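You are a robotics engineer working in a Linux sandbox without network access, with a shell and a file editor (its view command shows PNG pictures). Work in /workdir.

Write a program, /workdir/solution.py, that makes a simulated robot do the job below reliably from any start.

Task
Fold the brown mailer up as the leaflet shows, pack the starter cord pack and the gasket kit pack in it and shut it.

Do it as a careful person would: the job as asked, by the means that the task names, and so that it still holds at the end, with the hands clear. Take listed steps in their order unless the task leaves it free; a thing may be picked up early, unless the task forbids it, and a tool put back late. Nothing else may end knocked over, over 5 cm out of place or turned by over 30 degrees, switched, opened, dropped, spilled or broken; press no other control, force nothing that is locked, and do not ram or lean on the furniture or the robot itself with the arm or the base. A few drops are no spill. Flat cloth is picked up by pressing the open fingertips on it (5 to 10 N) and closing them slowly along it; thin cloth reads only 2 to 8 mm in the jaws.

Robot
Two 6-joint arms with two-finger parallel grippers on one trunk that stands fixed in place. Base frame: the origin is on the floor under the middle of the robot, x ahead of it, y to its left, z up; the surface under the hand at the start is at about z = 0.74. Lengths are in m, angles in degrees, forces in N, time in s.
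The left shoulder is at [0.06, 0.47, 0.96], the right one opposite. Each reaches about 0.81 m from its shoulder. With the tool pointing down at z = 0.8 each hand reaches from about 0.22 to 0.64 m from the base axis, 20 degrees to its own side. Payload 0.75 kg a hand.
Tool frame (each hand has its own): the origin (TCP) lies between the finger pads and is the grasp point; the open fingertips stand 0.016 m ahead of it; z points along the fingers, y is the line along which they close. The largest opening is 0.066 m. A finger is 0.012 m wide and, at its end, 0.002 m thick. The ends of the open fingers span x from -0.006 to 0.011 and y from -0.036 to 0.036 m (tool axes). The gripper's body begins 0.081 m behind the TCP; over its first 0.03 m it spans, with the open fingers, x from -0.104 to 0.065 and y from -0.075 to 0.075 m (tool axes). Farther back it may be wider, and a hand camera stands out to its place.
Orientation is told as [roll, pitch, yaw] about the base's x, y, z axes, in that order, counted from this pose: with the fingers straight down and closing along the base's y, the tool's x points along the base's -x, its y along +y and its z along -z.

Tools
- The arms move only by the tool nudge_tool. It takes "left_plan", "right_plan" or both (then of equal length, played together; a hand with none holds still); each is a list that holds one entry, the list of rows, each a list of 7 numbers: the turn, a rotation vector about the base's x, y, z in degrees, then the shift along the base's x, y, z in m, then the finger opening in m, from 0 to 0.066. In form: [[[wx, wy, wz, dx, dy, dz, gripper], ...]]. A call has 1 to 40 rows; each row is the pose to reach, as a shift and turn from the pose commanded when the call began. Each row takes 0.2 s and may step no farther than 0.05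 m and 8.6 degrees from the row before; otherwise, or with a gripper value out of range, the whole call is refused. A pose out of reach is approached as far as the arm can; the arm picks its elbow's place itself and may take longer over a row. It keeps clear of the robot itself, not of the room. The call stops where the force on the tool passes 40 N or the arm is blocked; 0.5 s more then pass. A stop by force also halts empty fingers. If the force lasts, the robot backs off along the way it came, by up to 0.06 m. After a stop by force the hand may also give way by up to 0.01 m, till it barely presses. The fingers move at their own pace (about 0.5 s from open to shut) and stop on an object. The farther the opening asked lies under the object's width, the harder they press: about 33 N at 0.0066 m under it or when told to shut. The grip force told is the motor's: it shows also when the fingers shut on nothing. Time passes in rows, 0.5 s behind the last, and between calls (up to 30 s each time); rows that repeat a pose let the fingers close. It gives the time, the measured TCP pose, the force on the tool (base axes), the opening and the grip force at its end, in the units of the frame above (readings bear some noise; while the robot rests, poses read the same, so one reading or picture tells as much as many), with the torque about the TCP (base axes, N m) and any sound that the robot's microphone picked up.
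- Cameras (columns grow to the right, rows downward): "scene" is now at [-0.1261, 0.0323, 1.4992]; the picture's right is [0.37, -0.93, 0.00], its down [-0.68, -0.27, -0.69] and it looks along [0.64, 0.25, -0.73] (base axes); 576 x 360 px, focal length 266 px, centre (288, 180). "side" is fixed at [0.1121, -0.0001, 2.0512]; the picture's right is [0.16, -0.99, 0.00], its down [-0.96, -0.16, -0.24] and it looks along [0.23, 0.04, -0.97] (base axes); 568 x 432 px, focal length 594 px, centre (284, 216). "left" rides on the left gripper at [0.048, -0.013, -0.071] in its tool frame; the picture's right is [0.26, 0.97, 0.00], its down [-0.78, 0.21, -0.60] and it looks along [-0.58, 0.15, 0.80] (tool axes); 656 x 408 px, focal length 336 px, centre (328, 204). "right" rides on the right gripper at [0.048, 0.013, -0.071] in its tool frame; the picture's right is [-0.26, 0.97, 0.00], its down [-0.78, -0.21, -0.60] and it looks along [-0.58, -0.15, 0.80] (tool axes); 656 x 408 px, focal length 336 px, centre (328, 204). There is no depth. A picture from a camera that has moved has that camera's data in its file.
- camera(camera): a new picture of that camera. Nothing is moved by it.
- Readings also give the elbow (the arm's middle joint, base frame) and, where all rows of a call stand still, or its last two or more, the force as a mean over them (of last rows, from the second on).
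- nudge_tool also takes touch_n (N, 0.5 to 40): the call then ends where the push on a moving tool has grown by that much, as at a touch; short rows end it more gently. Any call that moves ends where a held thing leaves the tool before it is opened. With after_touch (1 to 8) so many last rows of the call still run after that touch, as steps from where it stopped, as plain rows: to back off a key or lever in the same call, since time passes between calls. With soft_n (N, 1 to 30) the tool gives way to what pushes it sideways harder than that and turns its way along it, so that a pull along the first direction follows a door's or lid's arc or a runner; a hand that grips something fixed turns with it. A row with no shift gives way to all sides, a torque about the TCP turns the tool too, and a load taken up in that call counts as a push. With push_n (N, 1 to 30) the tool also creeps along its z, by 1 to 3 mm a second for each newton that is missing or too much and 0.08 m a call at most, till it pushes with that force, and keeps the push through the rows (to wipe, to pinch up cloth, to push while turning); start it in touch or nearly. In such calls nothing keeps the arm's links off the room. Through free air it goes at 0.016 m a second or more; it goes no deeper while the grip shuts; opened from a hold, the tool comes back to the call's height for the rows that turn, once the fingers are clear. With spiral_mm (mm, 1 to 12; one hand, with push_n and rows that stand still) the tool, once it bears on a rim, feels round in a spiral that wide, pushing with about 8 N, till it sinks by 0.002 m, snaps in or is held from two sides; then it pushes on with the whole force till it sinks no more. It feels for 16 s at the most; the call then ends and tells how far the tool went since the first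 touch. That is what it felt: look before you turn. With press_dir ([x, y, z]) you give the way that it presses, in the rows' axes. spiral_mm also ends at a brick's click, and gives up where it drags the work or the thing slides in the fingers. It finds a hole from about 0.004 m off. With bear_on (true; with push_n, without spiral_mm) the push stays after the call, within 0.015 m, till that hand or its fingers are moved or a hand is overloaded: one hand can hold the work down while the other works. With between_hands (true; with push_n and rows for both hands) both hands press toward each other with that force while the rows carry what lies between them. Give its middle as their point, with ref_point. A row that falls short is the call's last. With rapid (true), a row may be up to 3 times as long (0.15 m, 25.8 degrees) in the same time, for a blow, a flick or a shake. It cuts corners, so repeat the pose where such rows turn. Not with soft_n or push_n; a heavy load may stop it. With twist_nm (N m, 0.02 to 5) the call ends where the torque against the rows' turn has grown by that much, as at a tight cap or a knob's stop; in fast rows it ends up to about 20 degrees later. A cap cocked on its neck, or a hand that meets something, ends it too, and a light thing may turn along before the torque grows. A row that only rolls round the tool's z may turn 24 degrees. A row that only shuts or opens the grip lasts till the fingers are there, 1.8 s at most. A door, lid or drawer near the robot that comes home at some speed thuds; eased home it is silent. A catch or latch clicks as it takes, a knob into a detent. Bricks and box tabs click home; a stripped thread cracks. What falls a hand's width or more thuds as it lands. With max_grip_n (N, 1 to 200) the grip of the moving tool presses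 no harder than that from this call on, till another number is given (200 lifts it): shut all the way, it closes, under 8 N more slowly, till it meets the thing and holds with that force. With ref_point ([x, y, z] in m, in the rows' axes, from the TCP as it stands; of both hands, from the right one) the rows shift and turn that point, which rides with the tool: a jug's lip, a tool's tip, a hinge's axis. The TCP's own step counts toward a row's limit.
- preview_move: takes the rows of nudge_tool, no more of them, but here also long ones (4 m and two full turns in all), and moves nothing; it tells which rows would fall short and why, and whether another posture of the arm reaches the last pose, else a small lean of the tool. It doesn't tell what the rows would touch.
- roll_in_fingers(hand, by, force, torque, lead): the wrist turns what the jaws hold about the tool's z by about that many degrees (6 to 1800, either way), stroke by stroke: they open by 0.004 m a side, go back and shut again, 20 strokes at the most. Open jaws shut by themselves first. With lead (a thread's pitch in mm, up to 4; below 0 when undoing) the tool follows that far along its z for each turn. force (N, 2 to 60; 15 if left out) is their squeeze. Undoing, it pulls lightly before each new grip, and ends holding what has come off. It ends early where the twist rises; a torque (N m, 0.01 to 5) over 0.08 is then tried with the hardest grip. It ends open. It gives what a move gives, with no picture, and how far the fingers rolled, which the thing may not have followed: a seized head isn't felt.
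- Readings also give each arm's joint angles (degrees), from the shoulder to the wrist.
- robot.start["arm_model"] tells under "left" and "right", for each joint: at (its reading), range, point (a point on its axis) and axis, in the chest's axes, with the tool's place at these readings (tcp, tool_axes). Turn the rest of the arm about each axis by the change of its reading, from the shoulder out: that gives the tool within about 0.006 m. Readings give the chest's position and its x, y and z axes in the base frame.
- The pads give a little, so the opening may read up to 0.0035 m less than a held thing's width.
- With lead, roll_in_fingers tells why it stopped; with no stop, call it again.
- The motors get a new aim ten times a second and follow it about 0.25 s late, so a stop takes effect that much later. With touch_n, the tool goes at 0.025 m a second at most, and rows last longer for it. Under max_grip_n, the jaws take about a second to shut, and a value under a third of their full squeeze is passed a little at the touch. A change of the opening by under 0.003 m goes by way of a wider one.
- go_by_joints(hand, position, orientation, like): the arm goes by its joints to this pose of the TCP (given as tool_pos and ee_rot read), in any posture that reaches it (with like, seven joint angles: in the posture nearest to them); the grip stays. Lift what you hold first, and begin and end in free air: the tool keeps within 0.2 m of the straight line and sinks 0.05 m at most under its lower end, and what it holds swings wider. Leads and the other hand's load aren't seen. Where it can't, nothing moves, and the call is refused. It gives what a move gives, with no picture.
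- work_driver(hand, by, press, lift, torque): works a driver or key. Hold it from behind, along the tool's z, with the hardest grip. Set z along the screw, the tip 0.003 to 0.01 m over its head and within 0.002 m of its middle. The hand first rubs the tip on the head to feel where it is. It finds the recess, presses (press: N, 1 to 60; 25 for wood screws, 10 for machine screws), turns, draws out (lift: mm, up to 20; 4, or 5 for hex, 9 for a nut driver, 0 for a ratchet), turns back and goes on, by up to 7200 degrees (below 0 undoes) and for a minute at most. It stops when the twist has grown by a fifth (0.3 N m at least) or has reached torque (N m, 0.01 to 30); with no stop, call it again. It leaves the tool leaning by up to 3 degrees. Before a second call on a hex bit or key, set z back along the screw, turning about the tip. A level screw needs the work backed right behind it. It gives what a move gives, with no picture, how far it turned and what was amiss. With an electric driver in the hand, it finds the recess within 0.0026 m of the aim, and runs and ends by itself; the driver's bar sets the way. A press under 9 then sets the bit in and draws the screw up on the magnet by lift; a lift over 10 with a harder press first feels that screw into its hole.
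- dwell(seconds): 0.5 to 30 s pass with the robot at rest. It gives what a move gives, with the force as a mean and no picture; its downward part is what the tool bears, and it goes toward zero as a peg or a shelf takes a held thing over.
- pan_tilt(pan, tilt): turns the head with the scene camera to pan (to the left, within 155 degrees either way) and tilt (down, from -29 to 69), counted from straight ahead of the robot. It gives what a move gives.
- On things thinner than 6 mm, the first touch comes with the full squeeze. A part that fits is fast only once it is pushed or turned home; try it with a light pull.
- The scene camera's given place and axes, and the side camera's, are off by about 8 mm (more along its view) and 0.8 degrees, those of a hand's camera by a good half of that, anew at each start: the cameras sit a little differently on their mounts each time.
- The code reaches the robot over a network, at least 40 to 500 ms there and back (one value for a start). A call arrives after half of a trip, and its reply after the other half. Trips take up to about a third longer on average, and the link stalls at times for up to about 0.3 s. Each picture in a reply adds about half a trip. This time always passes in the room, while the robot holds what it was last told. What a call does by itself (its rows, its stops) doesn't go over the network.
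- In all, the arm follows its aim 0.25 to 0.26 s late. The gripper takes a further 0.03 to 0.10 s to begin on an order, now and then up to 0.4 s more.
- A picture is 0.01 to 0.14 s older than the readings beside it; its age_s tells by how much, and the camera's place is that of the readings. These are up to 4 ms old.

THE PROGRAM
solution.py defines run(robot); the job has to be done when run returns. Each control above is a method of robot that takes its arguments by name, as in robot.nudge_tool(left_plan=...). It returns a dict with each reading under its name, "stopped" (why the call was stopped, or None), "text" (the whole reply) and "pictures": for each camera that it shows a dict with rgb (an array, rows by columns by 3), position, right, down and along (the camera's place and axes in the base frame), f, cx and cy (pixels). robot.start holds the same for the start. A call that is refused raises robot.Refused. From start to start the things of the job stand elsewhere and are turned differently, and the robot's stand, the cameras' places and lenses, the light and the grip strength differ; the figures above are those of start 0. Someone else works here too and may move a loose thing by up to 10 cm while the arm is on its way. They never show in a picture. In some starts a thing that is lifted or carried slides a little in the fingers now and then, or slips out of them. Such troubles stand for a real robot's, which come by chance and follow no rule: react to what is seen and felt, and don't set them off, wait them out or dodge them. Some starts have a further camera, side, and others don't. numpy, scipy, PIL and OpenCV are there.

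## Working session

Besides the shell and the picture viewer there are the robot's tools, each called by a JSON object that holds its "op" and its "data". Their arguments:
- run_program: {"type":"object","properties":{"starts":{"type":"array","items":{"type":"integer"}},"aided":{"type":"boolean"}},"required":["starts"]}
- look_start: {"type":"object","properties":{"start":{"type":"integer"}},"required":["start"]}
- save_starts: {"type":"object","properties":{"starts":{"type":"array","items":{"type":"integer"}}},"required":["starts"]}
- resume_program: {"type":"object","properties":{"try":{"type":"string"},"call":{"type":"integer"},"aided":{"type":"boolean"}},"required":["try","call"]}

Start 0 reads:
time: 0.0
left_tool_pos: [0.3675, 0.1999, 1.0269]
left_ee_rot: [0.5, 0.5, 0.0]
left_ft_force: [-0.3, -0.4, 0.6]
left_ft_torque: [0.03, -0.02, 0.03]
left_finger_gap: 0.0659
left_grasp_force: 0.0
left_joint angles: [41.3, 10.3, 0.0, 83.1, 0.0, 87.3, 41.3]
left_elbow: [0.142, 0.3971, 1.2448]
right_tool_pos: [0.3349, -0.1151, 1.0399]
right_ee_rot: [-0.6, 0.5, 0.1]
right_ft_force: [0.0, -0.8, -0.2]
right_ft_torque: [-0.02, 0.03, -0.03]
right_finger_gap: 0.0659
right_grasp_force: 0.0
right_joint angles: [52.2, 18.5, 0.0, 68.8, 0.1, 93.5, 52.1]
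right_elbow: [0.1515, -0.3494, 1.228]
chest position: [-0.0001, 0.0002, 0.9599]
chest axes: [[1.0, 0.0, 0.0], [0.0, 1.0, 0.0], [0.0, 0.0, 1.0]]
head pan, tilt: [21.7, 46.6]
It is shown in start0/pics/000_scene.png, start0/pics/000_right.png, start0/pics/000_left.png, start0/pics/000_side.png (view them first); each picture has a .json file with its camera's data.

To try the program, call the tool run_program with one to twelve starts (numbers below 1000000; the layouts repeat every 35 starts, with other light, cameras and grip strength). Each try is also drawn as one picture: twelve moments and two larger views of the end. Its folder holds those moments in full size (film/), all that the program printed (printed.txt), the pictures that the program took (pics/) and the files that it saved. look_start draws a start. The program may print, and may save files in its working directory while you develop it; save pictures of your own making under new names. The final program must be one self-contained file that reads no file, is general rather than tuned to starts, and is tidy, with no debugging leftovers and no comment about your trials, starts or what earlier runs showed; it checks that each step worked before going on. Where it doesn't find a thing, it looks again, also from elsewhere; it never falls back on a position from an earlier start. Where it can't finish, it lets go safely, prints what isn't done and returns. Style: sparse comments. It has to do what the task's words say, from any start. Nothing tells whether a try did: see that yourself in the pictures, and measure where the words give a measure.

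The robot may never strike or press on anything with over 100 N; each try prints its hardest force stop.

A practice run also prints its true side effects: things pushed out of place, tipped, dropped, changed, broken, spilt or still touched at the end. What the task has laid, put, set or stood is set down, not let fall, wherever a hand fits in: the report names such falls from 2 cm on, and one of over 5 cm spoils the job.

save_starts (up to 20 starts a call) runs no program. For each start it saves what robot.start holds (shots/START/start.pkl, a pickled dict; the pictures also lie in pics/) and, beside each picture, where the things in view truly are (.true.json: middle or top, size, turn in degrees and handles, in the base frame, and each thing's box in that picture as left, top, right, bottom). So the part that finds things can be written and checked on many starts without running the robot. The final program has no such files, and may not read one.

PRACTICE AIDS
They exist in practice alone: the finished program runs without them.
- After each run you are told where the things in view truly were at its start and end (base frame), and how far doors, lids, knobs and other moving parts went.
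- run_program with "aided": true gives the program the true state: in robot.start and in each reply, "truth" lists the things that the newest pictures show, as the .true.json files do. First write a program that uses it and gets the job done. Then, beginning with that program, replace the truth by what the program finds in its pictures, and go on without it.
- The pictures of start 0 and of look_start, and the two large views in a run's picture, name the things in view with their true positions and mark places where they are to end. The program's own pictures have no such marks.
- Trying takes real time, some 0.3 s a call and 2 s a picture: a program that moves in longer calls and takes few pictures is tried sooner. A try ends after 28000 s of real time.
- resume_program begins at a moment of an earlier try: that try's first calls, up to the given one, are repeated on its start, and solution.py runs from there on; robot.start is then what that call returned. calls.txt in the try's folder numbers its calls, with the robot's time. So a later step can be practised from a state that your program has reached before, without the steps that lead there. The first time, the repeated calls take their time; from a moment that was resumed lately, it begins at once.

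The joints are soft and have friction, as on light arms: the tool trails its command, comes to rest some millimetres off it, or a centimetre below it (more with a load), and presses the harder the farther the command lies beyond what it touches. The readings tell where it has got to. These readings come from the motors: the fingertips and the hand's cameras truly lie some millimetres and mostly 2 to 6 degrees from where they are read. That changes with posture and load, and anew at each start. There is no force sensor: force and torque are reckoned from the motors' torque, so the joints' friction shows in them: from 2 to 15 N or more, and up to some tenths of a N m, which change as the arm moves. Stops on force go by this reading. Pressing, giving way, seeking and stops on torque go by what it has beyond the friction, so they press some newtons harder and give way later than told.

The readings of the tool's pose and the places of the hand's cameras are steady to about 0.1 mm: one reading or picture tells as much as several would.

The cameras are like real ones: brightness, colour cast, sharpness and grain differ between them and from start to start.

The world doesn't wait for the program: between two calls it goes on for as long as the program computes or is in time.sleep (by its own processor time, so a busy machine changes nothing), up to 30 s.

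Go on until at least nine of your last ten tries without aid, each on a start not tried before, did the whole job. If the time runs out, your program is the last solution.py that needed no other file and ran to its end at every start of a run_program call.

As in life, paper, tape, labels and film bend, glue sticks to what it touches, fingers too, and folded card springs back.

```bash
cd /workdir; ls -laR . | head -60; for f in start0/pics/*.json; do echo $f; cat $f; echo; done; nproc; free -g; python3 --version
```

```text
.:
total 16
drwxr-xr-x  4 agent agent 4096 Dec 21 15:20 .
drwxr-xr-x 22 root  root  4096 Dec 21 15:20 ..
drwxr-xr-x  2 agent agent 4096 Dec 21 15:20 pics
drwxr-xr-x  3 agent agent 4096 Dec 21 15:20 start0

./pics:
total 8
drwxr-xr-x 2 agent agent 4096 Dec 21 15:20 .
drwxr-xr-x 4 agent agent 4096 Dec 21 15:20 ..

./start0:
total 12
drwxr-xr-x 3 agent agent 4096 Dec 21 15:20 .
drwxr-xr-x 4 agent agent 4096 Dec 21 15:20 ..
drwxr-xr-x 2 agent agent 4096 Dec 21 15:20 pics

./start0/pics:
total 1280
drwxr-xr-x 2 agent agent   4096 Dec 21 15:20 .
drwxr-xr-x 3 agent agent   4096 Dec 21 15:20 ..
-rw-r--r-- 1 agent agent    195 Jan  1  1970 000_left.json
-rw-r--r-- 1 agent agent 341829 Jan  1  1970 000_left.png
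-rw-r--r-- 1 agent agent    200 Jan  1  1970 000_right.json
-rw-r--r-- 1 agent agent 313371 Jan  1  1970 000_right.png
-rw-r--r-- 1 agent agent    197 Jan  1  1970 000_scene.json
-rw-r--r-- 1 agent agent 297751 Jan  1  1970 000_scene.png
-rw-r--r-- 1 agent agent    198 Jan  1  1970 000_side.json
-rw-r--r-- 1 agent agent 325775 Jan  1  1970 000_side.png
start0/pics/000_left.json
{"position": [0.32, 0.1874, 1.099], "right": [-0.2554, 0.9667, 0.0108], "down": [0.7813, 0.1999, 0.5913], "along": [0.5695, 0.1595, -0.8063], "f": 336.2, "cx": 328.0, "cy": 204.0, "age_s": 0.046}
start0/pics/000_right.json
{"position": [0.2871, -0.1018, 1.1104], "right": [0.2545, 0.967, -0.0122], "down": [0.7809, -0.1981, 0.5924], "along": [0.5705, -0.1604, -0.8055], "f": 336.2, "cx": 328.0, "cy": 204.0, "age_s": 0.023}
start0/pics/000_scene.json
{"position": [-0.1261, 0.0323, 1.4992], "right": [0.3705, -0.9288, 0.0], "down": [-0.675, -0.2693, -0.6869], "along": [0.638, 0.2545, -0.7267], "f": 265.8, "cx": 288.0, "cy": 180.0, "age_s": 0.052}
start0/pics/000_side.json
{"position": [0.1121, -0.0001, 2.0512], "right": [0.1643, -0.9864, 0.0], "down": [-0.9582, -0.1596, -0.2375], "along": [0.2342, 0.039, -0.9714], "f": 593.5, "cx": 284.0, "cy": 216.0, "age_s": 0.086}
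2
               total        used        free      shared  buff/cache   available
Mem:               3           0           3           0           0           3
Swap:              0           0           0
Python 3.13.15
```

View /workdir/start0/pics/000_scene.png

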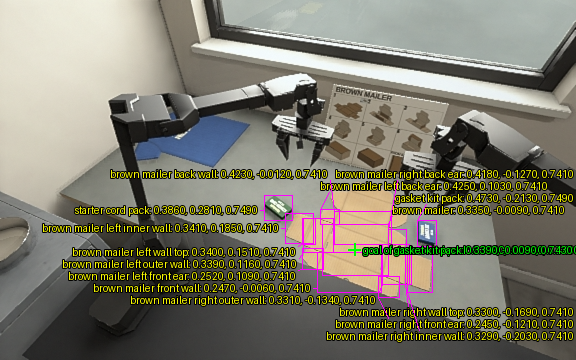

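View /workdir/start0/pics/000_side.png

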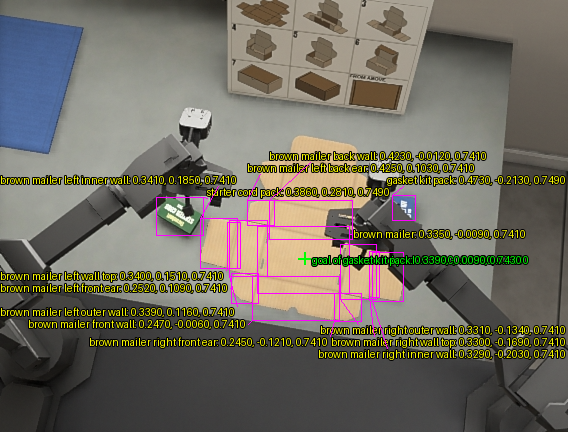

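View /workdir/start0/pics/000_left.png

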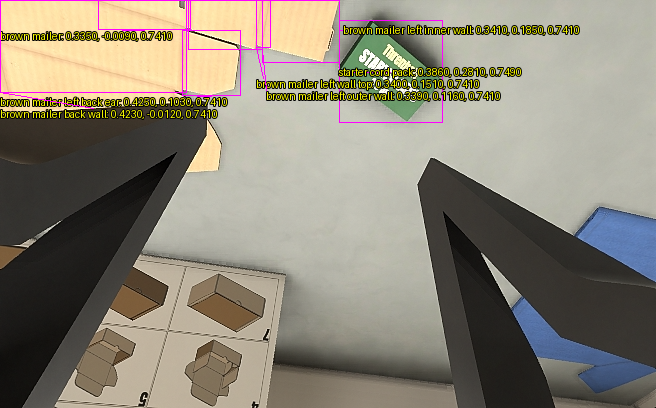

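View /workdir/start0/pics/000_right.png

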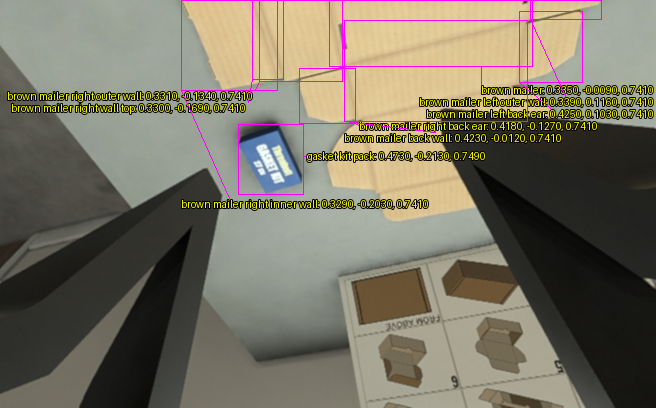

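{"op": "save_starts", "data": {"starts": [0,1,2,3,4,5,6,7,8,9,10,11,12,13,14,15,16,17,18,19]}}

```text
shots/0: start.pkl, pics/000_scene.true.json, pics/000_right.true.json, pics/000_left.true.json, pics/000_side.true.json
shots/1: start.pkl, pics/000_scene.true.json, pics/000_right.true.json, pics/000_left.true.json, pics/000_side.true.json
shots/2: start.pkl, pics/000_scene.true.json, pics/000_right.true.json, pics/000_left.true.json, pics/000_side.true.json
shots/3: start.pkl, pics/000_scene.true.json, pics/000_right.true.json, pics/000_left.true.json, pics/000_side.true.json
shots/4: start.pkl, pics/000_scene.true.json, pics/000_right.true.json, pics/000_left.true.json, pics/000_side.true.json
shots/5: start.pkl, pics/000_scene.true.json, pics/000_right.true.json, pics/000_left.true.json, pics/000_side.true.json
shots/6: start.pkl, pics/000_scene.true.json, pics/000_right.true.json, pics/000_left.true.json, pics/000_side.true.json
shots/7: start.pkl, pics/000_scene.true.json, pics/000_right.true.json, pics/000_left.true.json, pics/000_side.true.json
shots/8: start.pkl, pics/000_scene.true.json, pics/000_right.true.json, pics/000_left.true.json, pics/000_side.true.json
shots/9: start.pkl, pics/000_scene.true.json, pics/000_right.true.json, pics/000_left.true.json, pics/000_side.true.json
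shots/10: start.pkl, pics/000_scene.true.json, pics/000_right.true.json, pics/000_left.true.json, pics/000_side.true.json
shots/11: start.pkl, pics/000_scene.true.json, pics/000_right.true.json, pics/000_left.true.json, pics/000_side.true.json
shots/12: start.pkl, pics/000_scene.true.json, pics/000_right.true.json, pics/000_left.true.json, pics/000_side.true.json
shots/13: start.pkl, pics/000_scene.true.json, pics/000_right.true.json, pics/000_left.true.json, pics/000_side.true.json
shots/14: start.pkl, pics/000_scene.true.json, pics/000_right.true.json, pics/000_left.true.json, pics/000_side.true.json
shots/15: start.pkl, pics/000_scene.true.json, pics/000_right.true.json, pics/000_left.true.json, pics/000_side.true.json
shots/16: start.pkl, pics/000_scene.true.json, pics/000_right.true.json, pics/000_left.true.json, pics/000_side.true.json
shots/17: start.pkl, pics/000_scene.true.json, pics/000_right.true.json, pics/000_left.true.json, pics/000_side.true.json
shots/18: start.pkl, pics/000_scene.true.json, pics/000_right.true.json, pics/000_left.true.json, pics/000_side.true.json
shots/19: start.pkl, pics/000_scene.true.json, pics/000_right.true.json, pics/000_left.true.json, pics/000_side.true.json
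```

{"op": "save_starts", "data": {"starts": [20,21,22,23,24,25,26,27,28,29,30,31,32,33,34]}}

```text
shots/20: start.pkl, pics/000_scene.true.json, pics/000_right.true.json, pics/000_left.true.json, pics/000_side.true.json
shots/21: start.pkl, pics/000_scene.true.json, pics/000_right.true.json, pics/000_left.true.json, pics/000_side.true.json
shots/22: start.pkl, pics/000_scene.true.json, pics/000_right.true.json, pics/000_left.true.json, pics/000_side.true.json
shots/23: start.pkl, pics/000_scene.true.json, pics/000_right.true.json, pics/000_left.true.json, pics/000_side.true.json
shots/24: start.pkl, pics/000_scene.true.json, pics/000_right.true.json, pics/000_left.true.json, pics/000_side.true.json
shots/25: start.pkl, pics/000_scene.true.json, pics/000_right.true.json, pics/000_left.true.json, pics/000_side.true.json
shots/26: start.pkl, pics/000_scene.true.json, pics/000_right.true.json, pics/000_left.true.json, pics/000_side.true.json
shots/27: start.pkl, pics/000_scene.true.json, pics/000_right.true.json, pics/000_left.true.json, pics/000_side.true.json
shots/28: start.pkl, pics/000_scene.true.json, pics/000_right.true.json, pics/000_left.true.json, pics/000_side.true.json
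shots/29: start.pkl, pics/000_scene.true.json, pics/000_right.true.json, pics/000_left.true.json, pics/000_side.true.json
shots/30: start.pkl, pics/000_scene.true.json, pics/000_right.true.json, pics/000_left.true.json, pics/000_side.true.json
shots/31: start.pkl, pics/000_scene.true.json, pics/000_right.true.json, pics/000_left.true.json, pics/000_side.true.json
shots/32: start.pkl, pics/000_scene.true.json, pics/000_right.true.json, pics/000_left.true.json, pics/000_side.true.json
shots/33: start.pkl, pics/000_scene.true.json, pics/000_right.true.json, pics/000_left.true.json, pics/000_side.true.json
shots/34: start.pkl, pics/000_scene.true.json, pics/000_right.true.json, pics/000_left.true.json, pics/000_side.true.json
```

```bash
cd /workdir; ls shots/0 shots/0/pics; cat shots/0/pics/000_side.true.json; python3 -c "
import pickle
d=pickle.load(open('shots/0/start.pkl','rb'))
for k,v in d.items():
    if k!='pictures': print(k, v)
print({k:list(v.keys()) for k,v in d['pictures'].items()})
"; pip list 2>/dev/null
```

```text
shots/0:
pics
start.pkl

shots/0/pics:
000_left.json
000_left.png
000_left.true.json
000_right.json
000_right.png
000_right.true.json
000_scene.json
000_scene.png
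000_scene.true.json
000_side.json
000_side.png
000_side.true.json
{"time_s": 0.0, "things": [{"name": "brown mailer", "centre": [0.335, -0.009, 0.741], "size": [0.186, 0.113, 0.003], "yaw": -92.0, "tilt": 0, "foot_top_z": [0.74, 0.743], "box": [257, 226, 349, 293]}, {"name": "starter cord pack", "centre": [0.386, 0.281, 0.749], "size": [0.09, 0.052, 0.019], "yaw": 69.0, "tilt": 0, "foot_top_z": [0.74, 0.759], "box": [156, 197, 203, 235]}, {"name": "brown mailer inside", "top": [0.339, -0.009, 0.743], "size": [0.142, 0.086], "yaw": -92.0}, {"name": "gasket kit pack", "centre": [0.473, -0.213, 0.749], "size": [0.076, 0.05, 0.018], "yaw": 4.0, "tilt": 0, "foot_top_z": [0.74, 0.758], "box": [392, 195, 415, 220]}, {"name": "brown mailer left inner wall", "centre": [0.341, 0.185, 0.741], "handles": [[0.342, 0.208, 0.741]], "moves": "turns", "axis": [1.0, -0.03, 0.0], "pivot": [0.34, 0.154, 0.741], "now": 0.0, "shut_open": [90.0, 0.0], "box": [200, 218, 237, 268]}, {"name": "brown mailer left wall top", "centre": [0.34, 0.151, 0.741], "moves": "turns", "axis": [1.0, -0.03, 0.0], "pivot": [0.34, 0.147, 0.741], "now": 0.0, "shut_open": [90.0, 0.0], "box": [227, 222, 240, 268]}, {"name": "brown mailer right outer wall", "centre": [0.331, -0.134, 0.741], "moves": "turns", "axis": [-1.0, 0.03, 0.0], "pivot": [0.332, -0.102, 0.741], "now": -0.0, "shut_open": [90.0, 0.0], "box": [340, 244, 376, 299]}, {"name": "brown mailer left outer wall", "centre": [0.339, 0.116, 0.741], "moves": "turns", "axis": [1.0, -0.03, 0.0], "pivot": [0.338, 0.084, 0.741], "now": -0.0, "shut_open": [90.0, 0.0], "box": [229, 220, 267, 276]}, {"name": "brown mailer right wall top", "centre": [0.33, -0.169, 0.741], "moves": "turns", "axis": [-1.0, 0.03, 0.0], "pivot": [0.33, -0.165, 0.741], "now": 0.0, "shut_open":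 [90.0, 0.0], "box": [369, 251, 379, 297]}, {"name": "brown mailer left back ear", "centre": [0.425, 0.103, 0.741], "handles": [[0.422, 0.123, 0.741]], "moves": "turns", "axis": [1.0, -0.03, 0.0], "pivot": [0.427, 0.078, 0.741], "now": 0.0, "shut_open": [90.0, 0.0], "box": [247, 200, 274, 225]}, {"name": "brown mailer right back ear", "centre": [0.418, -0.127, 0.741], "handles": [[0.414, -0.146, 0.741]], "moves": "turns", "axis": [-1.0, 0.03, 0.0], "pivot": [0.421, -0.102, 0.741], "now": 0.0, "shut_open": [90.0, 0.0]}, {"name": "brown mailer right front ear", "centre": [0.245, -0.121, 0.741], "handles": [[0.248, -0.141, 0.741]], "moves": "turns", "axis": [-1.0, 0.03, 0.0], "pivot": [0.244, -0.096, 0.741], "now": -0.0, "shut_open": [90.0, 0.0], "box": [334, 293, 361, 321]}, {"name": "brown mailer right inner wall", "centre": [0.329, -0.203, 0.741], "handles": [[0.328, -0.226, 0.741]], "moves": "turns", "axis": [-1.0, 0.03, 0.0], "pivot": [0.33, -0.172, 0.741], "now": 0.0, "shut_open": [90.0, 0.0], "box": [372, 252, 403, 301]}, {"name": "brown mailer left front ear", "centre": [0.252, 0.109, 0.741], "handles": [[0.257, 0.128, 0.741]], "moves": "turns", "axis": [1.0, -0.03, 0.0], "pivot": [0.249, 0.084, 0.741], "now": -0.0, "shut_open": [90.0, 0.0], "box": [231, 273, 258, 303]}, {"name": "brown mailer back wall", "centre": [0.423, -0.012, 0.741], "moves": "turns", "axis": [-0.03, -1.0, 0.0], "pivot": [0.392, -0.011, 0.741], "now": -0.0, "shut_open": [90.0, 0.0], "box": [269, 200, 352, 239]}, {"name": "brown mailer front wall", "centre": [0.247, -0.006, 0.741], "moves": "turns", "axis": [0.03, 1.0, 0.0], "pivot": [0.279, -0.007, 0.741], "now": 0.0, "shut_open": [90.0, 0.0], "box": [252, 276, 339, 320]}]}stopped None
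text time: 0.0
left_tool_pos: [0.3675, 0.1999, 1.0269]
left_ee_rot: [0.5, 0.5, 0.0]
left_ft_force: [-0.3, -0.4, 0.6]
left_ft_torque: [0.03, -0.02, 0.03]
left_finger_gap: 0.0659
left_grasp_force: 0.0
left_joint angles: [41.3, 10.3, 0.0, 83.1, 0.0, 87.3, 41.3]
left_elbow: [0.142, 0.3971, 1.2448]
right_tool_pos: [0.3349, -0.1151, 1.0399]
right_ee_rot: [-0.6, 0.5, 0.1]
right_ft_force: [0.0, -0.8, -0.2]
right_ft_torque: [-0.02, 0.03, -0.03]
right_finger_gap: 0.0659
right_grasp_force: 0.0
right_joint angles: [52.2, 18.5, 0.0, 68.8, 0.1, 93.5, 52.1]
right_elbow: [0.1515, -0.3494, 1.228]
chest position: [-0.0001, 0.0002, 0.9599]
chest axes: [[1.0, 0.0, 0.0], [0.0, 1.0, 0.0], [0.0, 0.0, 1.0]]
head pan, tilt: [21.7, 46.6]
time 0.0
left_tool_pos [0.3675, 0.1999, 1.0269]
left_ee_rot [0.5, 0.5, 0.0]
left_ft_force [-0.3, -0.4, 0.6]
left_ft_torque [0.03, -0.02, 0.03]
left_finger_gap 0.0659
left_grasp_force 0.0
left_joint angles [41.3, 10.3, 0.0, 83.1, 0.0, 87.3, 41.3]
left_elbow [0.142, 0.3971, 1.2448]
right_tool_pos [0.3349, -0.1151, 1.0399]
right_ee_rot [-0.6, 0.5, 0.1]
right_ft_force [0.0, -0.8, -0.2]
right_ft_torque [-0.02, 0.03, -0.03]
right_finger_gap 0.0659
right_grasp_force 0.0
right_joint angles [52.2, 18.5, 0.0, 68.8, 0.1, 93.5, 52.1]
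right_elbow [0.1515, -0.3494, 1.228]
chest position [-0.0001, 0.0002, 0.9599]
chest axes [[1.0, 0.0, 0.0], [0.0, 1.0, 0.0], [0.0, 0.0, 1.0]]
head pan, tilt [21.7, 46.6]
arm_model {'left': {'at': [41.31, 10.32, 0.0, 83.1, -0.02, 87.35, 41.26], 'range': [[-175.0, 175.0], [-104.0, 70.0], [0.0, 0.0], [2.0, 178.0], [-175.0, 175.0], [-105.0, 126.0], [-175.0, 175.0]], 'point': [[0.06, 0.47, -0.048], [0.06, 0.47, 0.0], [0.06, 0.47, 0.0], [0.1444, 0.3958, 0.2845], [0.2944, 0.2641, 0.2725], [0.3693, 0.1982, 0.2666], [0.3683, 0.1991, 0.1618]], 'axis': [[0.0, 0.0, -1.0], [0.6601, 0.7512, 0.0], [0.0, 0.0, 0.0], [0.6601, 0.7512, 0.0], [-0.7498, 0.6589, 0.0597], [0.6601, 0.7512, 0.0004], [0.0098, -0.0091, 0.9999]], 'slides': [False, False, False, False, False, False, False], 'tcp': [0.3675, 0.2, 0.0668], 'tool_axes': [[-1.0, 0.0, 0.009], [0.0001, 1.0, 0.0091], [-0.009, 0.0091, -0.9999]]}, 'right': {'at': [52.22, 18.53, 0.0, 68.76, 0.05, 93.46, 52.09], 'range': [[-175.0, 175.0], [-104.0, 70.0], [0.0, 0.0], [2.0, 178.0], [-175.0, 175.0], [-105.0, 126.0], [-175.0, 175.0]], 'point': [[0.06, -0.47, -0.0481], [0.06, -0.47, 0.0], [0.06, -0.47, 0.0], [0.153, -0.35, 0.2655], [0.2754, -0.1921, 0.275], [0.3366, -0.1132, 0.2797], [0.3357, -0.1142, 0.1749]], 'axis': [[0.0, 0.0, 1.0], [-0.7903, 0.6127, 0.0], [0.0, 0.0, 0.0], [-0.7903, 0.6127, 0.0], [0.612, 0.7894, 0.0472], [-0.7904, 0.6127, 0.0009], [-0.0089, -0.0099, -0.9999]], 'slides': [False, False, False, False, False, False, False], 'tcp': [0.3349, -0.1152, 0.0799], 'tool_axes': [[-1.0, -0.0015, 0.0081], [-0.0015, 1.0, -0.0099], [-0.0081, -0.0099, -0.9999]]}}
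{'scene': ['position', 'right', 'down', 'along', 'f', 'cx', 'cy', 'age_s', 'rgb'], 'right': ['position', 'right', 'down', 'along', 'f', 'cx', 'cy', 'age_s', 'rgb'], 'left': ['position', 'right', 'down', 'along', 'f', 'cx', 'cy', 'age_s', 'rgb'], 'side': ['position', 'right', 'down', 'along', 'f', 'cx', 'cy', 'age_s', 'rgb']}
```

```bash
cd /workdir; python3 -c "
import json,glob,pickle
import numpy as np
for s in range(35):
    T={}
    for f in glob.glob(f'shots/{s}/pics/*.true.json'):
        for t in json.load(open(f))['things']: T[t['name']]=t
    d=pickle.load(open(f'shots/{s}/start.pkl','rb'))
    m=T['brown mailer']
    print(s, m['centre'],m['size'],m['yaw'], '|',[(k[:6],T[k]['centre'],T[k]['size'],T[k]['yaw']) for k in T if 'mailer' not in k], list(d['pictures']), len(T))
"; python3 -c "
import importlib
for m in ['numpy','scipy','cv2','PIL','matplotlib','mujoco','sklearn','skimage','torch','numba']:
    try:
        print(m, importlib.import_module(m).__version__)
    except Exception as e: print(m,'no')
"; which gcc g++ cc
```

```text
0 [0.335, -0.009, 0.741] [0.186, 0.113, 0.003] -92.0 | [('starte', [0.386, 0.281, 0.749], [0.09, 0.052, 0.019], 69.0), ('gasket', [0.473, -0.213, 0.749], [0.076, 0.05, 0.018], 4.0)] ['scene', 'right', 'left', 'side'] 16
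1 [0.288, -0.07, 0.741] [0.186, 0.113, 0.003] -105.0 | [('starte', [0.418, 0.347, 0.749], [0.09, 0.052, 0.019], -73.0), ('gasket', [0.406, -0.336, 0.749], [0.076, 0.05, 0.018], -106.0)] ['scene', 'right', 'left', 'side'] 16
2 [0.338, 0.032, 0.741] [0.186, 0.113, 0.003] -91.0 | [('starte', [0.521, 0.374, 0.749], [0.09, 0.052, 0.019], -152.0), ('gasket', [0.534, -0.236, 0.749], [0.076, 0.05, 0.018], 174.0)] ['scene', 'right', 'left', 'side'] 16
3 [0.321, 0.088, 0.741] [0.186, 0.113, 0.003] -70.0 | [('starte', [0.416, 0.424, 0.749], [0.09, 0.052, 0.019], 105.0), ('gasket', [0.343, -0.353, 0.749], [0.076, 0.05, 0.018], -139.0)] ['scene', 'right', 'left', 'side'] 16
4 [0.304, -0.021, 0.741] [0.186, 0.113, 0.003] -88.0 | [('starte', [0.364, 0.355, 0.749], [0.09, 0.052, 0.019], -8.0), ('gasket', [0.498, -0.245, 0.749], [0.076, 0.05, 0.018], 27.0)] ['scene', 'right', 'left', 'side'] 16
5 [0.342, 0.07, 0.741] [0.186, 0.113, 0.003] -118.0 | [('starte', [0.516, 0.373, 0.749], [0.09, 0.052, 0.019], -113.0), ('gasket', [0.533, -0.25, 0.749], [0.076, 0.05, 0.018], 72.0)] ['scene', 'right', 'left', 'side'] 16
6 [0.307, -0.008, 0.741] [0.186, 0.113, 0.003] -72.0 | [('starte', [0.44, 0.313, 0.749], [0.09, 0.052, 0.019], 151.0), ('gasket', [0.507, -0.186, 0.749], [0.076, 0.05, 0.018], -82.0)] ['scene', 'right', 'left', 'side'] 16
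7 [0.306, 0.092, 0.741] [0.186, 0.113, 0.003] -128.0 | [('starte', [0.517, 0.406, 0.749], [0.09, 0.052, 0.019], 175.0), ('gasket', [0.45, -0.306, 0.749], [0.076, 0.05, 0.018], 166.0)] ['scene', 'right', 'left', 'side'] 16
8 [0.357, 0.003, 0.741] [0.186, 0.113, 0.003] -51.0 | [('starte', [0.529, 0.333, 0.749], [0.09, 0.052, 0.019], -154.0), ('gasket', [0.384, -0.287, 0.749], [0.076, 0.05, 0.018], -1.0)] ['scene', 'right', 'left', 'side'] 16
9 [0.301, 0.116, 0.741] [0.186, 0.113, 0.003] -123.0 | [('starte', [0.53, 0.222, 0.749], [0.09, 0.052, 0.019], 136.0), ('gasket', [0.335, -0.16, 0.749], [0.076, 0.05, 0.018], 153.0)] ['scene', 'right', 'left', 'side'] 16
10 [0.358, 0.099, 0.741] [0.186, 0.113, 0.003] -89.0 | [('starte', [0.381, 0.411, 0.749], [0.09, 0.052, 0.019], 150.0), ('gasket', [0.405, -0.231, 0.749], [0.076, 0.05, 0.018], -14.0)] ['scene', 'right', 'left', 'side'] 16
11 [0.375, 0.126, 0.741] [0.186, 0.113, 0.003] -129.0 | [('starte', [0.436, 0.475, 0.749], [0.09, 0.052, 0.019], 180.0), ('gasket', [0.459, -0.276, 0.749], [0.076, 0.05, 0.018], -50.0)] ['scene', 'right', 'left', 'side'] 16
12 [0.304, 0.128, 0.741] [0.186, 0.113, 0.003] -60.0 | [('starte', [0.411, 0.549, 0.749], [0.09, 0.052, 0.019], 107.0), ('gasket', [0.516, -0.208, 0.749], [0.076, 0.05, 0.018], 25.0)] ['scene', 'right', 'left', 'side'] 16
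13 [0.344, 0.027, 0.741] [0.186, 0.113, 0.003] -122.0 | [('starte', [0.446, 0.343, 0.749], [0.09, 0.052, 0.019], 95.0), ('gasket', [0.531, -0.332, 0.749], [0.076, 0.05, 0.018], 105.0)] ['scene', 'right', 'left', 'side'] 16
14 [0.347, 0.136, 0.741] [0.186, 0.113, 0.003] -59.0 | [('starte', [0.473, 0.421, 0.749], [0.09, 0.052, 0.019], 56.0), ('gasket', [0.374, -0.292, 0.749], [0.076, 0.05, 0.018], 172.0)] ['scene', 'right', 'left', 'side'] 16
15 [0.295, 0.172, 0.741] [0.186, 0.113, 0.003] -102.0 | [('starte', [0.457, 0.436, 0.749], [0.09, 0.052, 0.019], -151.0), ('gasket', [0.466, -0.096, 0.749], [0.076, 0.05, 0.018], 81.0)] ['scene', 'right', 'left', 'side'] 16
16 [0.29, 0.015, 0.741] [0.186, 0.113, 0.003] -68.0 | [('starte', [0.433, 0.294, 0.749], [0.09, 0.052, 0.019], 45.0), ('gasket', [0.417, -0.266, 0.749], [0.076, 0.05, 0.018], -83.0)] ['scene', 'right', 'left', 'side'] 16
17 [0.292, -0.048, 0.741] [0.186, 0.113, 0.003] -87.0 | [('starte', [0.353, 0.34, 0.749], [0.09, 0.052, 0.019], 175.0), ('gasket', [0.443, -0.237, 0.749], [0.076, 0.05, 0.018], -179.0)] ['scene', 'right', 'left', 'side'] 16
18 [0.258, -0.01, 0.741] [0.186, 0.113, 0.003] -64.0 | [('starte', [0.411, 0.305, 0.749], [0.09, 0.052, 0.019], 67.0), ('gasket', [0.482, -0.265, 0.749], [0.076, 0.05, 0.018], 4.0)] ['scene', 'right', 'left', 'side'] 16
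19 [0.349, -0.063, 0.741] [0.186, 0.113, 0.003] -99.0 | [('starte', [0.568, 0.306, 0.749], [0.09, 0.052, 0.019], -143.0), ('gasket', [0.432, -0.317, 0.749], [0.076, 0.05, 0.018], 100.0)] ['scene', 'right', 'left', 'side'] 16
20 [0.335, 0.236, 0.741] [0.186, 0.113, 0.003] -112.0 | [('starte', [0.507, 0.418, 0.749], [0.09, 0.052, 0.019], -91.0), ('gasket', [0.328, -0.175, 0.749], [0.076, 0.05, 0.018], 166.0)] ['scene', 'right', 'left', 'side'] 16
21 [0.323, -0.021, 0.741] [0.186, 0.113, 0.003] -91.0 | [('starte', [0.474, 0.273, 0.749], [0.09, 0.052, 0.019], 131.0), ('gasket', [0.506, -0.216, 0.749], [0.076, 0.05, 0.018], -143.0)] ['scene', 'right', 'left', 'side'] 16
22 [0.376, -0.048, 0.741] [0.186, 0.113, 0.003] -110.0 | [('starte', [0.449, 0.302, 0.749], [0.09, 0.052, 0.019], 96.0), ('gasket', [0.574, -0.337, 0.749], [0.076, 0.05, 0.018], 15.0)] ['scene', 'right', 'left', 'side'] 16
23 [0.366, 0.088, 0.741] [0.186, 0.113, 0.003] -110.0 | [('starte', [0.311, 0.389, 0.749], [0.09, 0.052, 0.019], -178.0), ('gasket', [0.499, -0.178, 0.749], [0.076, 0.05, 0.018], 3.0)] ['scene', 'right', 'left', 'side'] 16
24 [0.352, 0.043, 0.741] [0.186, 0.113, 0.003] -95.0 | [('starte', [0.503, 0.28, 0.749], [0.09, 0.052, 0.019], -27.0), ('gasket', [0.512, -0.238, 0.749], [0.076, 0.05, 0.018], 101.0)] ['scene', 'right', 'left', 'side'] 16
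25 [0.363, 0.096, 0.741] [0.186, 0.113, 0.003] -112.0 | [('starte', [0.363, 0.385, 0.749], [0.09, 0.052, 0.019], 155.0), ('gasket', [0.511, -0.202, 0.749], [0.076, 0.05, 0.018], -5.0)] ['scene', 'right', 'left', 'side'] 16
26 [0.355, 0.065, 0.741] [0.186, 0.113, 0.003] -57.0 | [('starte', [0.414, 0.405, 0.749], [0.09, 0.052, 0.019], -93.0), ('gasket', [0.484, -0.224, 0.749], [0.076, 0.05, 0.018], 150.0)] ['scene', 'right', 'left', 'side'] 16
27 [0.273, -0.027, 0.741] [0.186, 0.113, 0.003] -76.0 | [('starte', [0.458, 0.382, 0.749], [0.09, 0.052, 0.019], -180.0), ('gasket', [0.496, -0.176, 0.749], [0.076, 0.05, 0.018], -139.0)] ['scene', 'right', 'left', 'side'] 16
28 [0.333, 0.07, 0.741] [0.186, 0.113, 0.003] -90.0 | [('starte', [0.493, 0.505, 0.749], [0.09, 0.052, 0.019], -25.0), ('gasket', [0.544, -0.234, 0.749], [0.076, 0.05, 0.018], 119.0)] ['scene', 'right', 'left', 'side'] 16
29 [0.279, 0.045, 0.741] [0.186, 0.113, 0.003] -104.0 | [('starte', [0.445, 0.342, 0.749], [0.09, 0.052, 0.019], 156.0), ('gasket', [0.416, -0.168, 0.749], [0.076, 0.05, 0.018], 0.0)] ['scene', 'right', 'left', 'side'] 16
30 [0.35, -0.065, 0.741] [0.186, 0.113, 0.003] -80.0 | [('starte', [0.507, 0.343, 0.749], [0.09, 0.052, 0.019], -143.0), ('gasket', [0.516, -0.256, 0.749], [0.076, 0.05, 0.018], 74.0)] ['scene', 'right', 'left', 'side'] 16
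31 [0.253, 0.016, 0.741] [0.186, 0.113, 0.003] -73.0 | [('starte', [0.307, 0.353, 0.749], [0.09, 0.052, 0.019], -42.0), ('gasket', [0.477, -0.286, 0.749], [0.076, 0.05, 0.018], 38.0)] ['scene', 'right', 'left', 'side'] 16
32 [0.381, -0.068, 0.741] [0.186, 0.113, 0.003] -107.0 | [('starte', [0.585, 0.338, 0.749], [0.09, 0.052, 0.019], -153.0), ('gasket', [0.435, -0.305, 0.749], [0.076, 0.05, 0.018], 108.0)] ['scene', 'right', 'left', 'side'] 16
33 [0.333, 0.052, 0.741] [0.186, 0.113, 0.003] -79.0 | [('starte', [0.436, 0.429, 0.749], [0.09, 0.052, 0.019], 34.0), ('gasket', [0.45, -0.214, 0.749], [0.076, 0.05, 0.018], -136.0)] ['scene', 'right', 'left', 'side'] 16
34 [0.282, 0.045, 0.741] [0.186, 0.113, 0.003] -113.0 | [('starte', [0.517, 0.321, 0.749], [0.09, 0.052, 0.019], -3.0), ('gasket', [0.509, -0.209, 0.749], [0.076, 0.05, 0.018], 61.0)] ['scene', 'right', 'left', 'side'] 16
numpy 2.3.5
scipy 1.16.1
cv2 4.12.0
PIL 12.3.0
matplotlib no
mujoco 3.10.0
sklearn no
skimage no
torch no
numba nowhich: no gcc in (/usr/local/sbin:/usr/local/bin:/usr/sbin:/usr/bin:/sbin:/bin)
which: no g++ in (/usr/local/sbin:/usr/local/bin:/usr/sbin:/usr/bin:/sbin:/bin)
which: no cc in (/usr/local/sbin:/usr/local/bin:/usr/sbin:/usr/bin:/sbin:/bin)
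```

```bash
cd /workdir; python3 -c "
import pickle, numpy as np, cv2
ims=[]
for s in range(12):
    d=pickle.load(open(f'shots/{s}/start.pkl','rb'))
    ims.append(d['pictures']['scene']['rgb'])
    print(s,{k:(v['rgb'].shape,v['f'],v['position']) for k,v in d['pictures'].items()})
ims=[cv2.resize(i,(576,360)) for i in ims]
M=np.vstack([np.hstack(ims[i*3:i*3+3]) for i in range(4)])
cv2.imwrite('/tmp/m.png',M[:,:,::-1])
"
```

```text
0 {'scene': ((360, 576, 3), 265.8, array([-0.1261,  0.0323,  1.4992])), 'right': ((408, 656, 3), 336.2, array([ 0.2871, -0.1018,  1.1104])), 'left': ((408, 656, 3), 336.2, array([0.32  , 0.1874, 1.099 ])), 'side': ((432, 568, 3), 593.5, array([ 1.1210e-01, -1.0000e-04,  2.0512e+00]))}
1 {'scene': ((360, 576, 3), 222.2, array([-0.1303, -0.0198,  1.4884])), 'right': ((408, 656, 3), 336.2, array([ 0.2759, -0.1323,  1.1312])), 'left': ((408, 656, 3), 336.2, array([0.3008, 0.0551, 1.0801])), 'side': ((432, 568, 3), 437.3, array([ 0.2407, -0.0978,  1.7836]))}
2 {'scene': ((360, 576, 3), 238.9, array([-0.1245,  0.0165,  1.4946])), 'right': ((408, 656, 3), 336.2, array([ 0.2975, -0.0689,  1.0622])), 'left': ((408, 656, 3), 336.2, array([0.3358, 0.2375, 1.0923])), 'side': ((432, 568, 3), 593.5, array([ 0.1362, -0.1748,  2.0456]))}
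3 {'scene': ((360, 576, 3), 277.2, array([-0.13  ,  0.0146,  1.4874])), 'right': ((408, 656, 3), 336.2, array([ 0.3028, -0.0367,  1.0814])), 'left': ((408, 656, 3), 336.2, array([0.3069, 0.2098, 1.1151])), 'side': ((432, 568, 3), 512.3, array([ 0.0535, -0.2722,  2.1506]))}
4 {'scene': ((360, 576, 3), 238.7, array([-0.1279,  0.0019,  1.4882])), 'right': ((408, 656, 3), 336.2, array([ 0.2286, -0.0756,  1.1265])), 'left': ((408, 656, 3), 336.2, array([0.3306, 0.165 , 1.0746])), 'side': ((432, 568, 3), 381.5, array([0.2337, 0.1897, 1.7599]))}
5 {'scene': ((360, 576, 3), 234.7, array([-0.1241, -0.0061,  1.4933])), 'right': ((408, 656, 3), 336.2, array([ 0.2925, -0.0854,  1.0786])), 'left': ((408, 656, 3), 336.2, array([0.3066, 0.2089, 1.103 ])), 'side': ((432, 568, 3), 427.6, array([ 0.3426, -0.0663,  1.7608]))}
6 {'scene': ((360, 576, 3), 234.4, array([-0.1367, -0.0161,  1.4808])), 'right': ((408, 656, 3), 336.2, array([ 0.2948, -0.6923,  1.1236])), 'left': ((408, 656, 3), 336.2, array([0.2219, 0.0928, 1.1363])), 'side': ((432, 568, 3), 543.4, array([ 0.2343, -0.1374,  1.9025]))}
7 {'scene': ((360, 576, 3), 248.6, array([-0.1339,  0.0204,  1.4846])), 'right': ((408, 656, 3), 336.2, array([ 0.2304, -0.0687,  1.1125])), 'left': ((408, 656, 3), 336.2, array([0.4124, 0.3188, 1.0882])), 'side': ((432, 568, 3), 417.3, array([0.2343, 0.071 , 1.775 ]))}
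8 {'scene': ((360, 576, 3), 284.4, array([-0.1385, -0.0106,  1.4782])), 'right': ((408, 656, 3), 336.2, array([ 0.2859, -0.1059,  1.0803])), 'left': ((408, 656, 3), 336.2, array([0.2867, 0.1057, 1.1003])), 'side': ((432, 568, 3), 538.7, array([ 0.1101, -0.0103,  1.7408]))}
9 {'scene': ((360, 576, 3), 244.9, array([-0.1296,  0.0363,  1.4966])), 'right': ((408, 656, 3), 336.2, array([ 0.3048, -0.024 ,  1.0705])), 'left': ((408, 656, 3), 336.2, array([0.3874, 0.2972, 1.1166])), 'side': ((432, 568, 3), 492.1, array([0.2968, 0.1639, 1.7274]))}
10 {'scene': ((360, 576, 3), 285.8, array([-0.1357,  0.0124,  1.481 ])), 'right': ((408, 656, 3), 336.2, array([ 0.2427, -0.005 ,  1.144 ])), 'left': ((408, 656, 3), 336.2, array([0.3446, 0.2906, 1.0418])), 'side': ((432, 568, 3), 398.9, array([0.1838, 0.0064, 1.7428]))}
11 {'scene': ((360, 576, 3), 216.5, array([-0.1164,  0.0111,  1.5062])), 'right': ((408, 656, 3), 336.2, array([ 0.2379, -0.0407,  1.1338])), 'left': ((408, 656, 3), 336.2, array([0.391 , 0.3115, 1.0947])), 'side': ((432, 568, 3), 593.5, array([0.0667, 0.0475, 2.1223]))}
```

View /tmp/m.png

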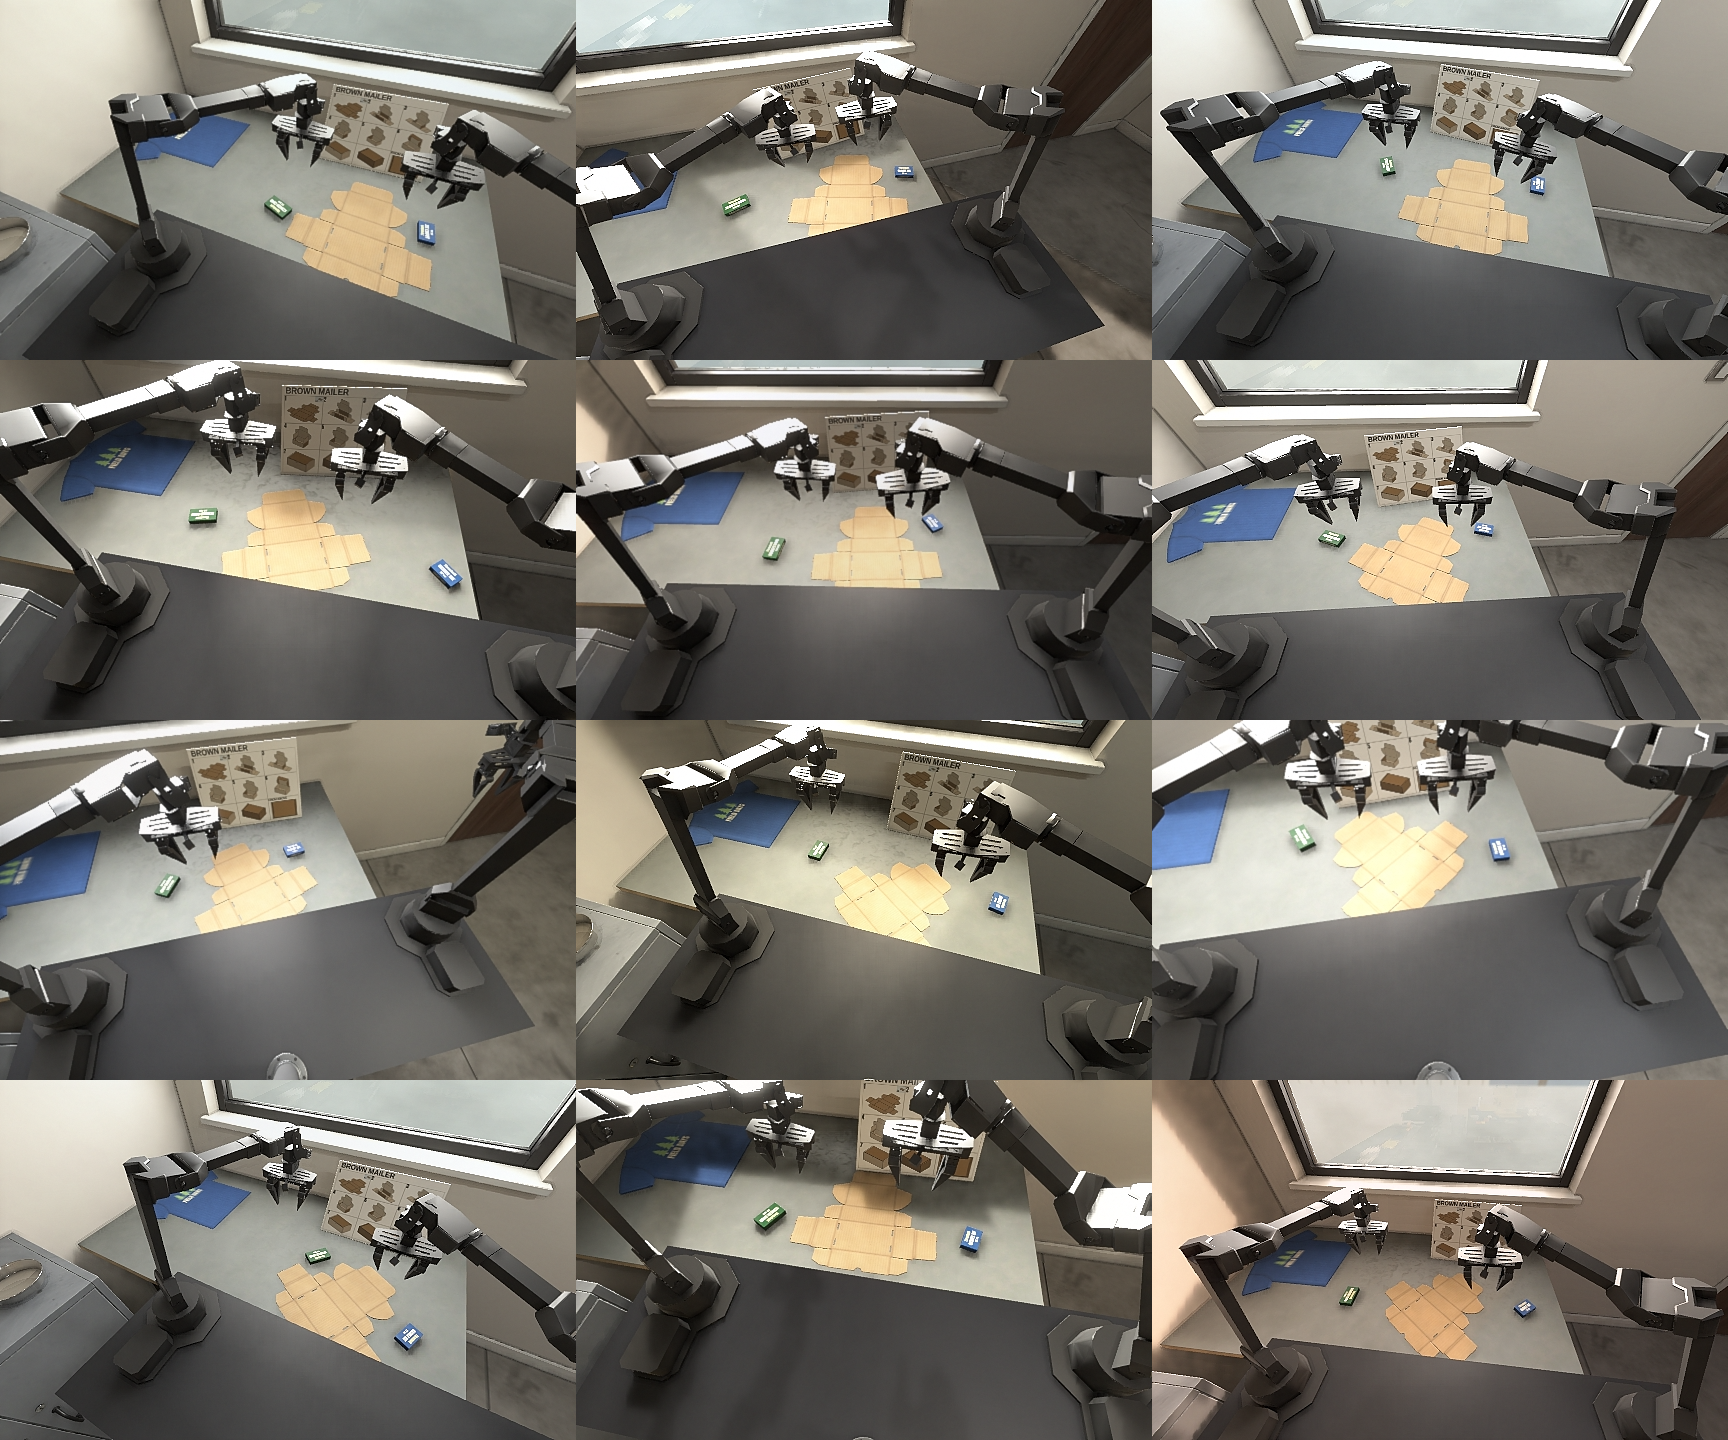

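```bash
cd /workdir; python3 -c "
import pickle, numpy as np, cv2
ims=[]
for s in range(6):
    d=pickle.load(open(f'shots/{s}/start.pkl','rb'))
    ims.append(d['pictures']['side']['rgb'])
M=np.vstack([np.hstack(ims[i*3:i*3+3]) for i in range(2)])
cv2.imwrite('/tmp/m.png',M[:,:,::-1])
"
cat > solution.py <<'E'
import numpy as np, pickle
from scipy.spatial.transform import Rotation as R
def run(robot):
    print([m for m in dir(robot) if not m.startswith('_')])
    out=[]
    for pos,ori in [([0.45,0.0,1.0],[0,-20,0]),([0.5,0.0,0.98],[0,-50,0]),([0.52,0.0,0.98],[0,-80,0]),([0.45,0.0,1.0],[0,0,0]),([0.45,0.0,0.9],[0,0,0]),([0.38,0.0,0.88],[0,20,0])]:
        if not out:
            robot.go_by_joints(hand='right',position=[0.3,-0.45,1.05],orientation=[0,0,0])
        try:
            r=robot.go_by_joints(hand='left',position=pos,orientation=ori)
            print(r['text'])
        except robot.Refused as e:
            print('ref',e)
        r=robot.camera(camera='left')
        out.append(r)
    print(r['text'])
    robot.go_by_joints(hand='left',position=[0.3,0.45,1.05],orientation=[0,0,0])
    r=robot.pan_tilt(pan=0,tilt=50)
    print(r['text'], list(r['pictures']))
    robot.camera(camera='side')
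    r=robot.nudge_tool(left_plan=[[[0,0,0,0,0,0.01,0.0]]])
    print(r['text'], list(r['pictures']), list(r))
    r=robot.preview_move(left_plan=[[[0,0,0,0.6,0,0.01,0.0]]])
    print(r['text'], list(r))
E
```

```text
(no output)
```

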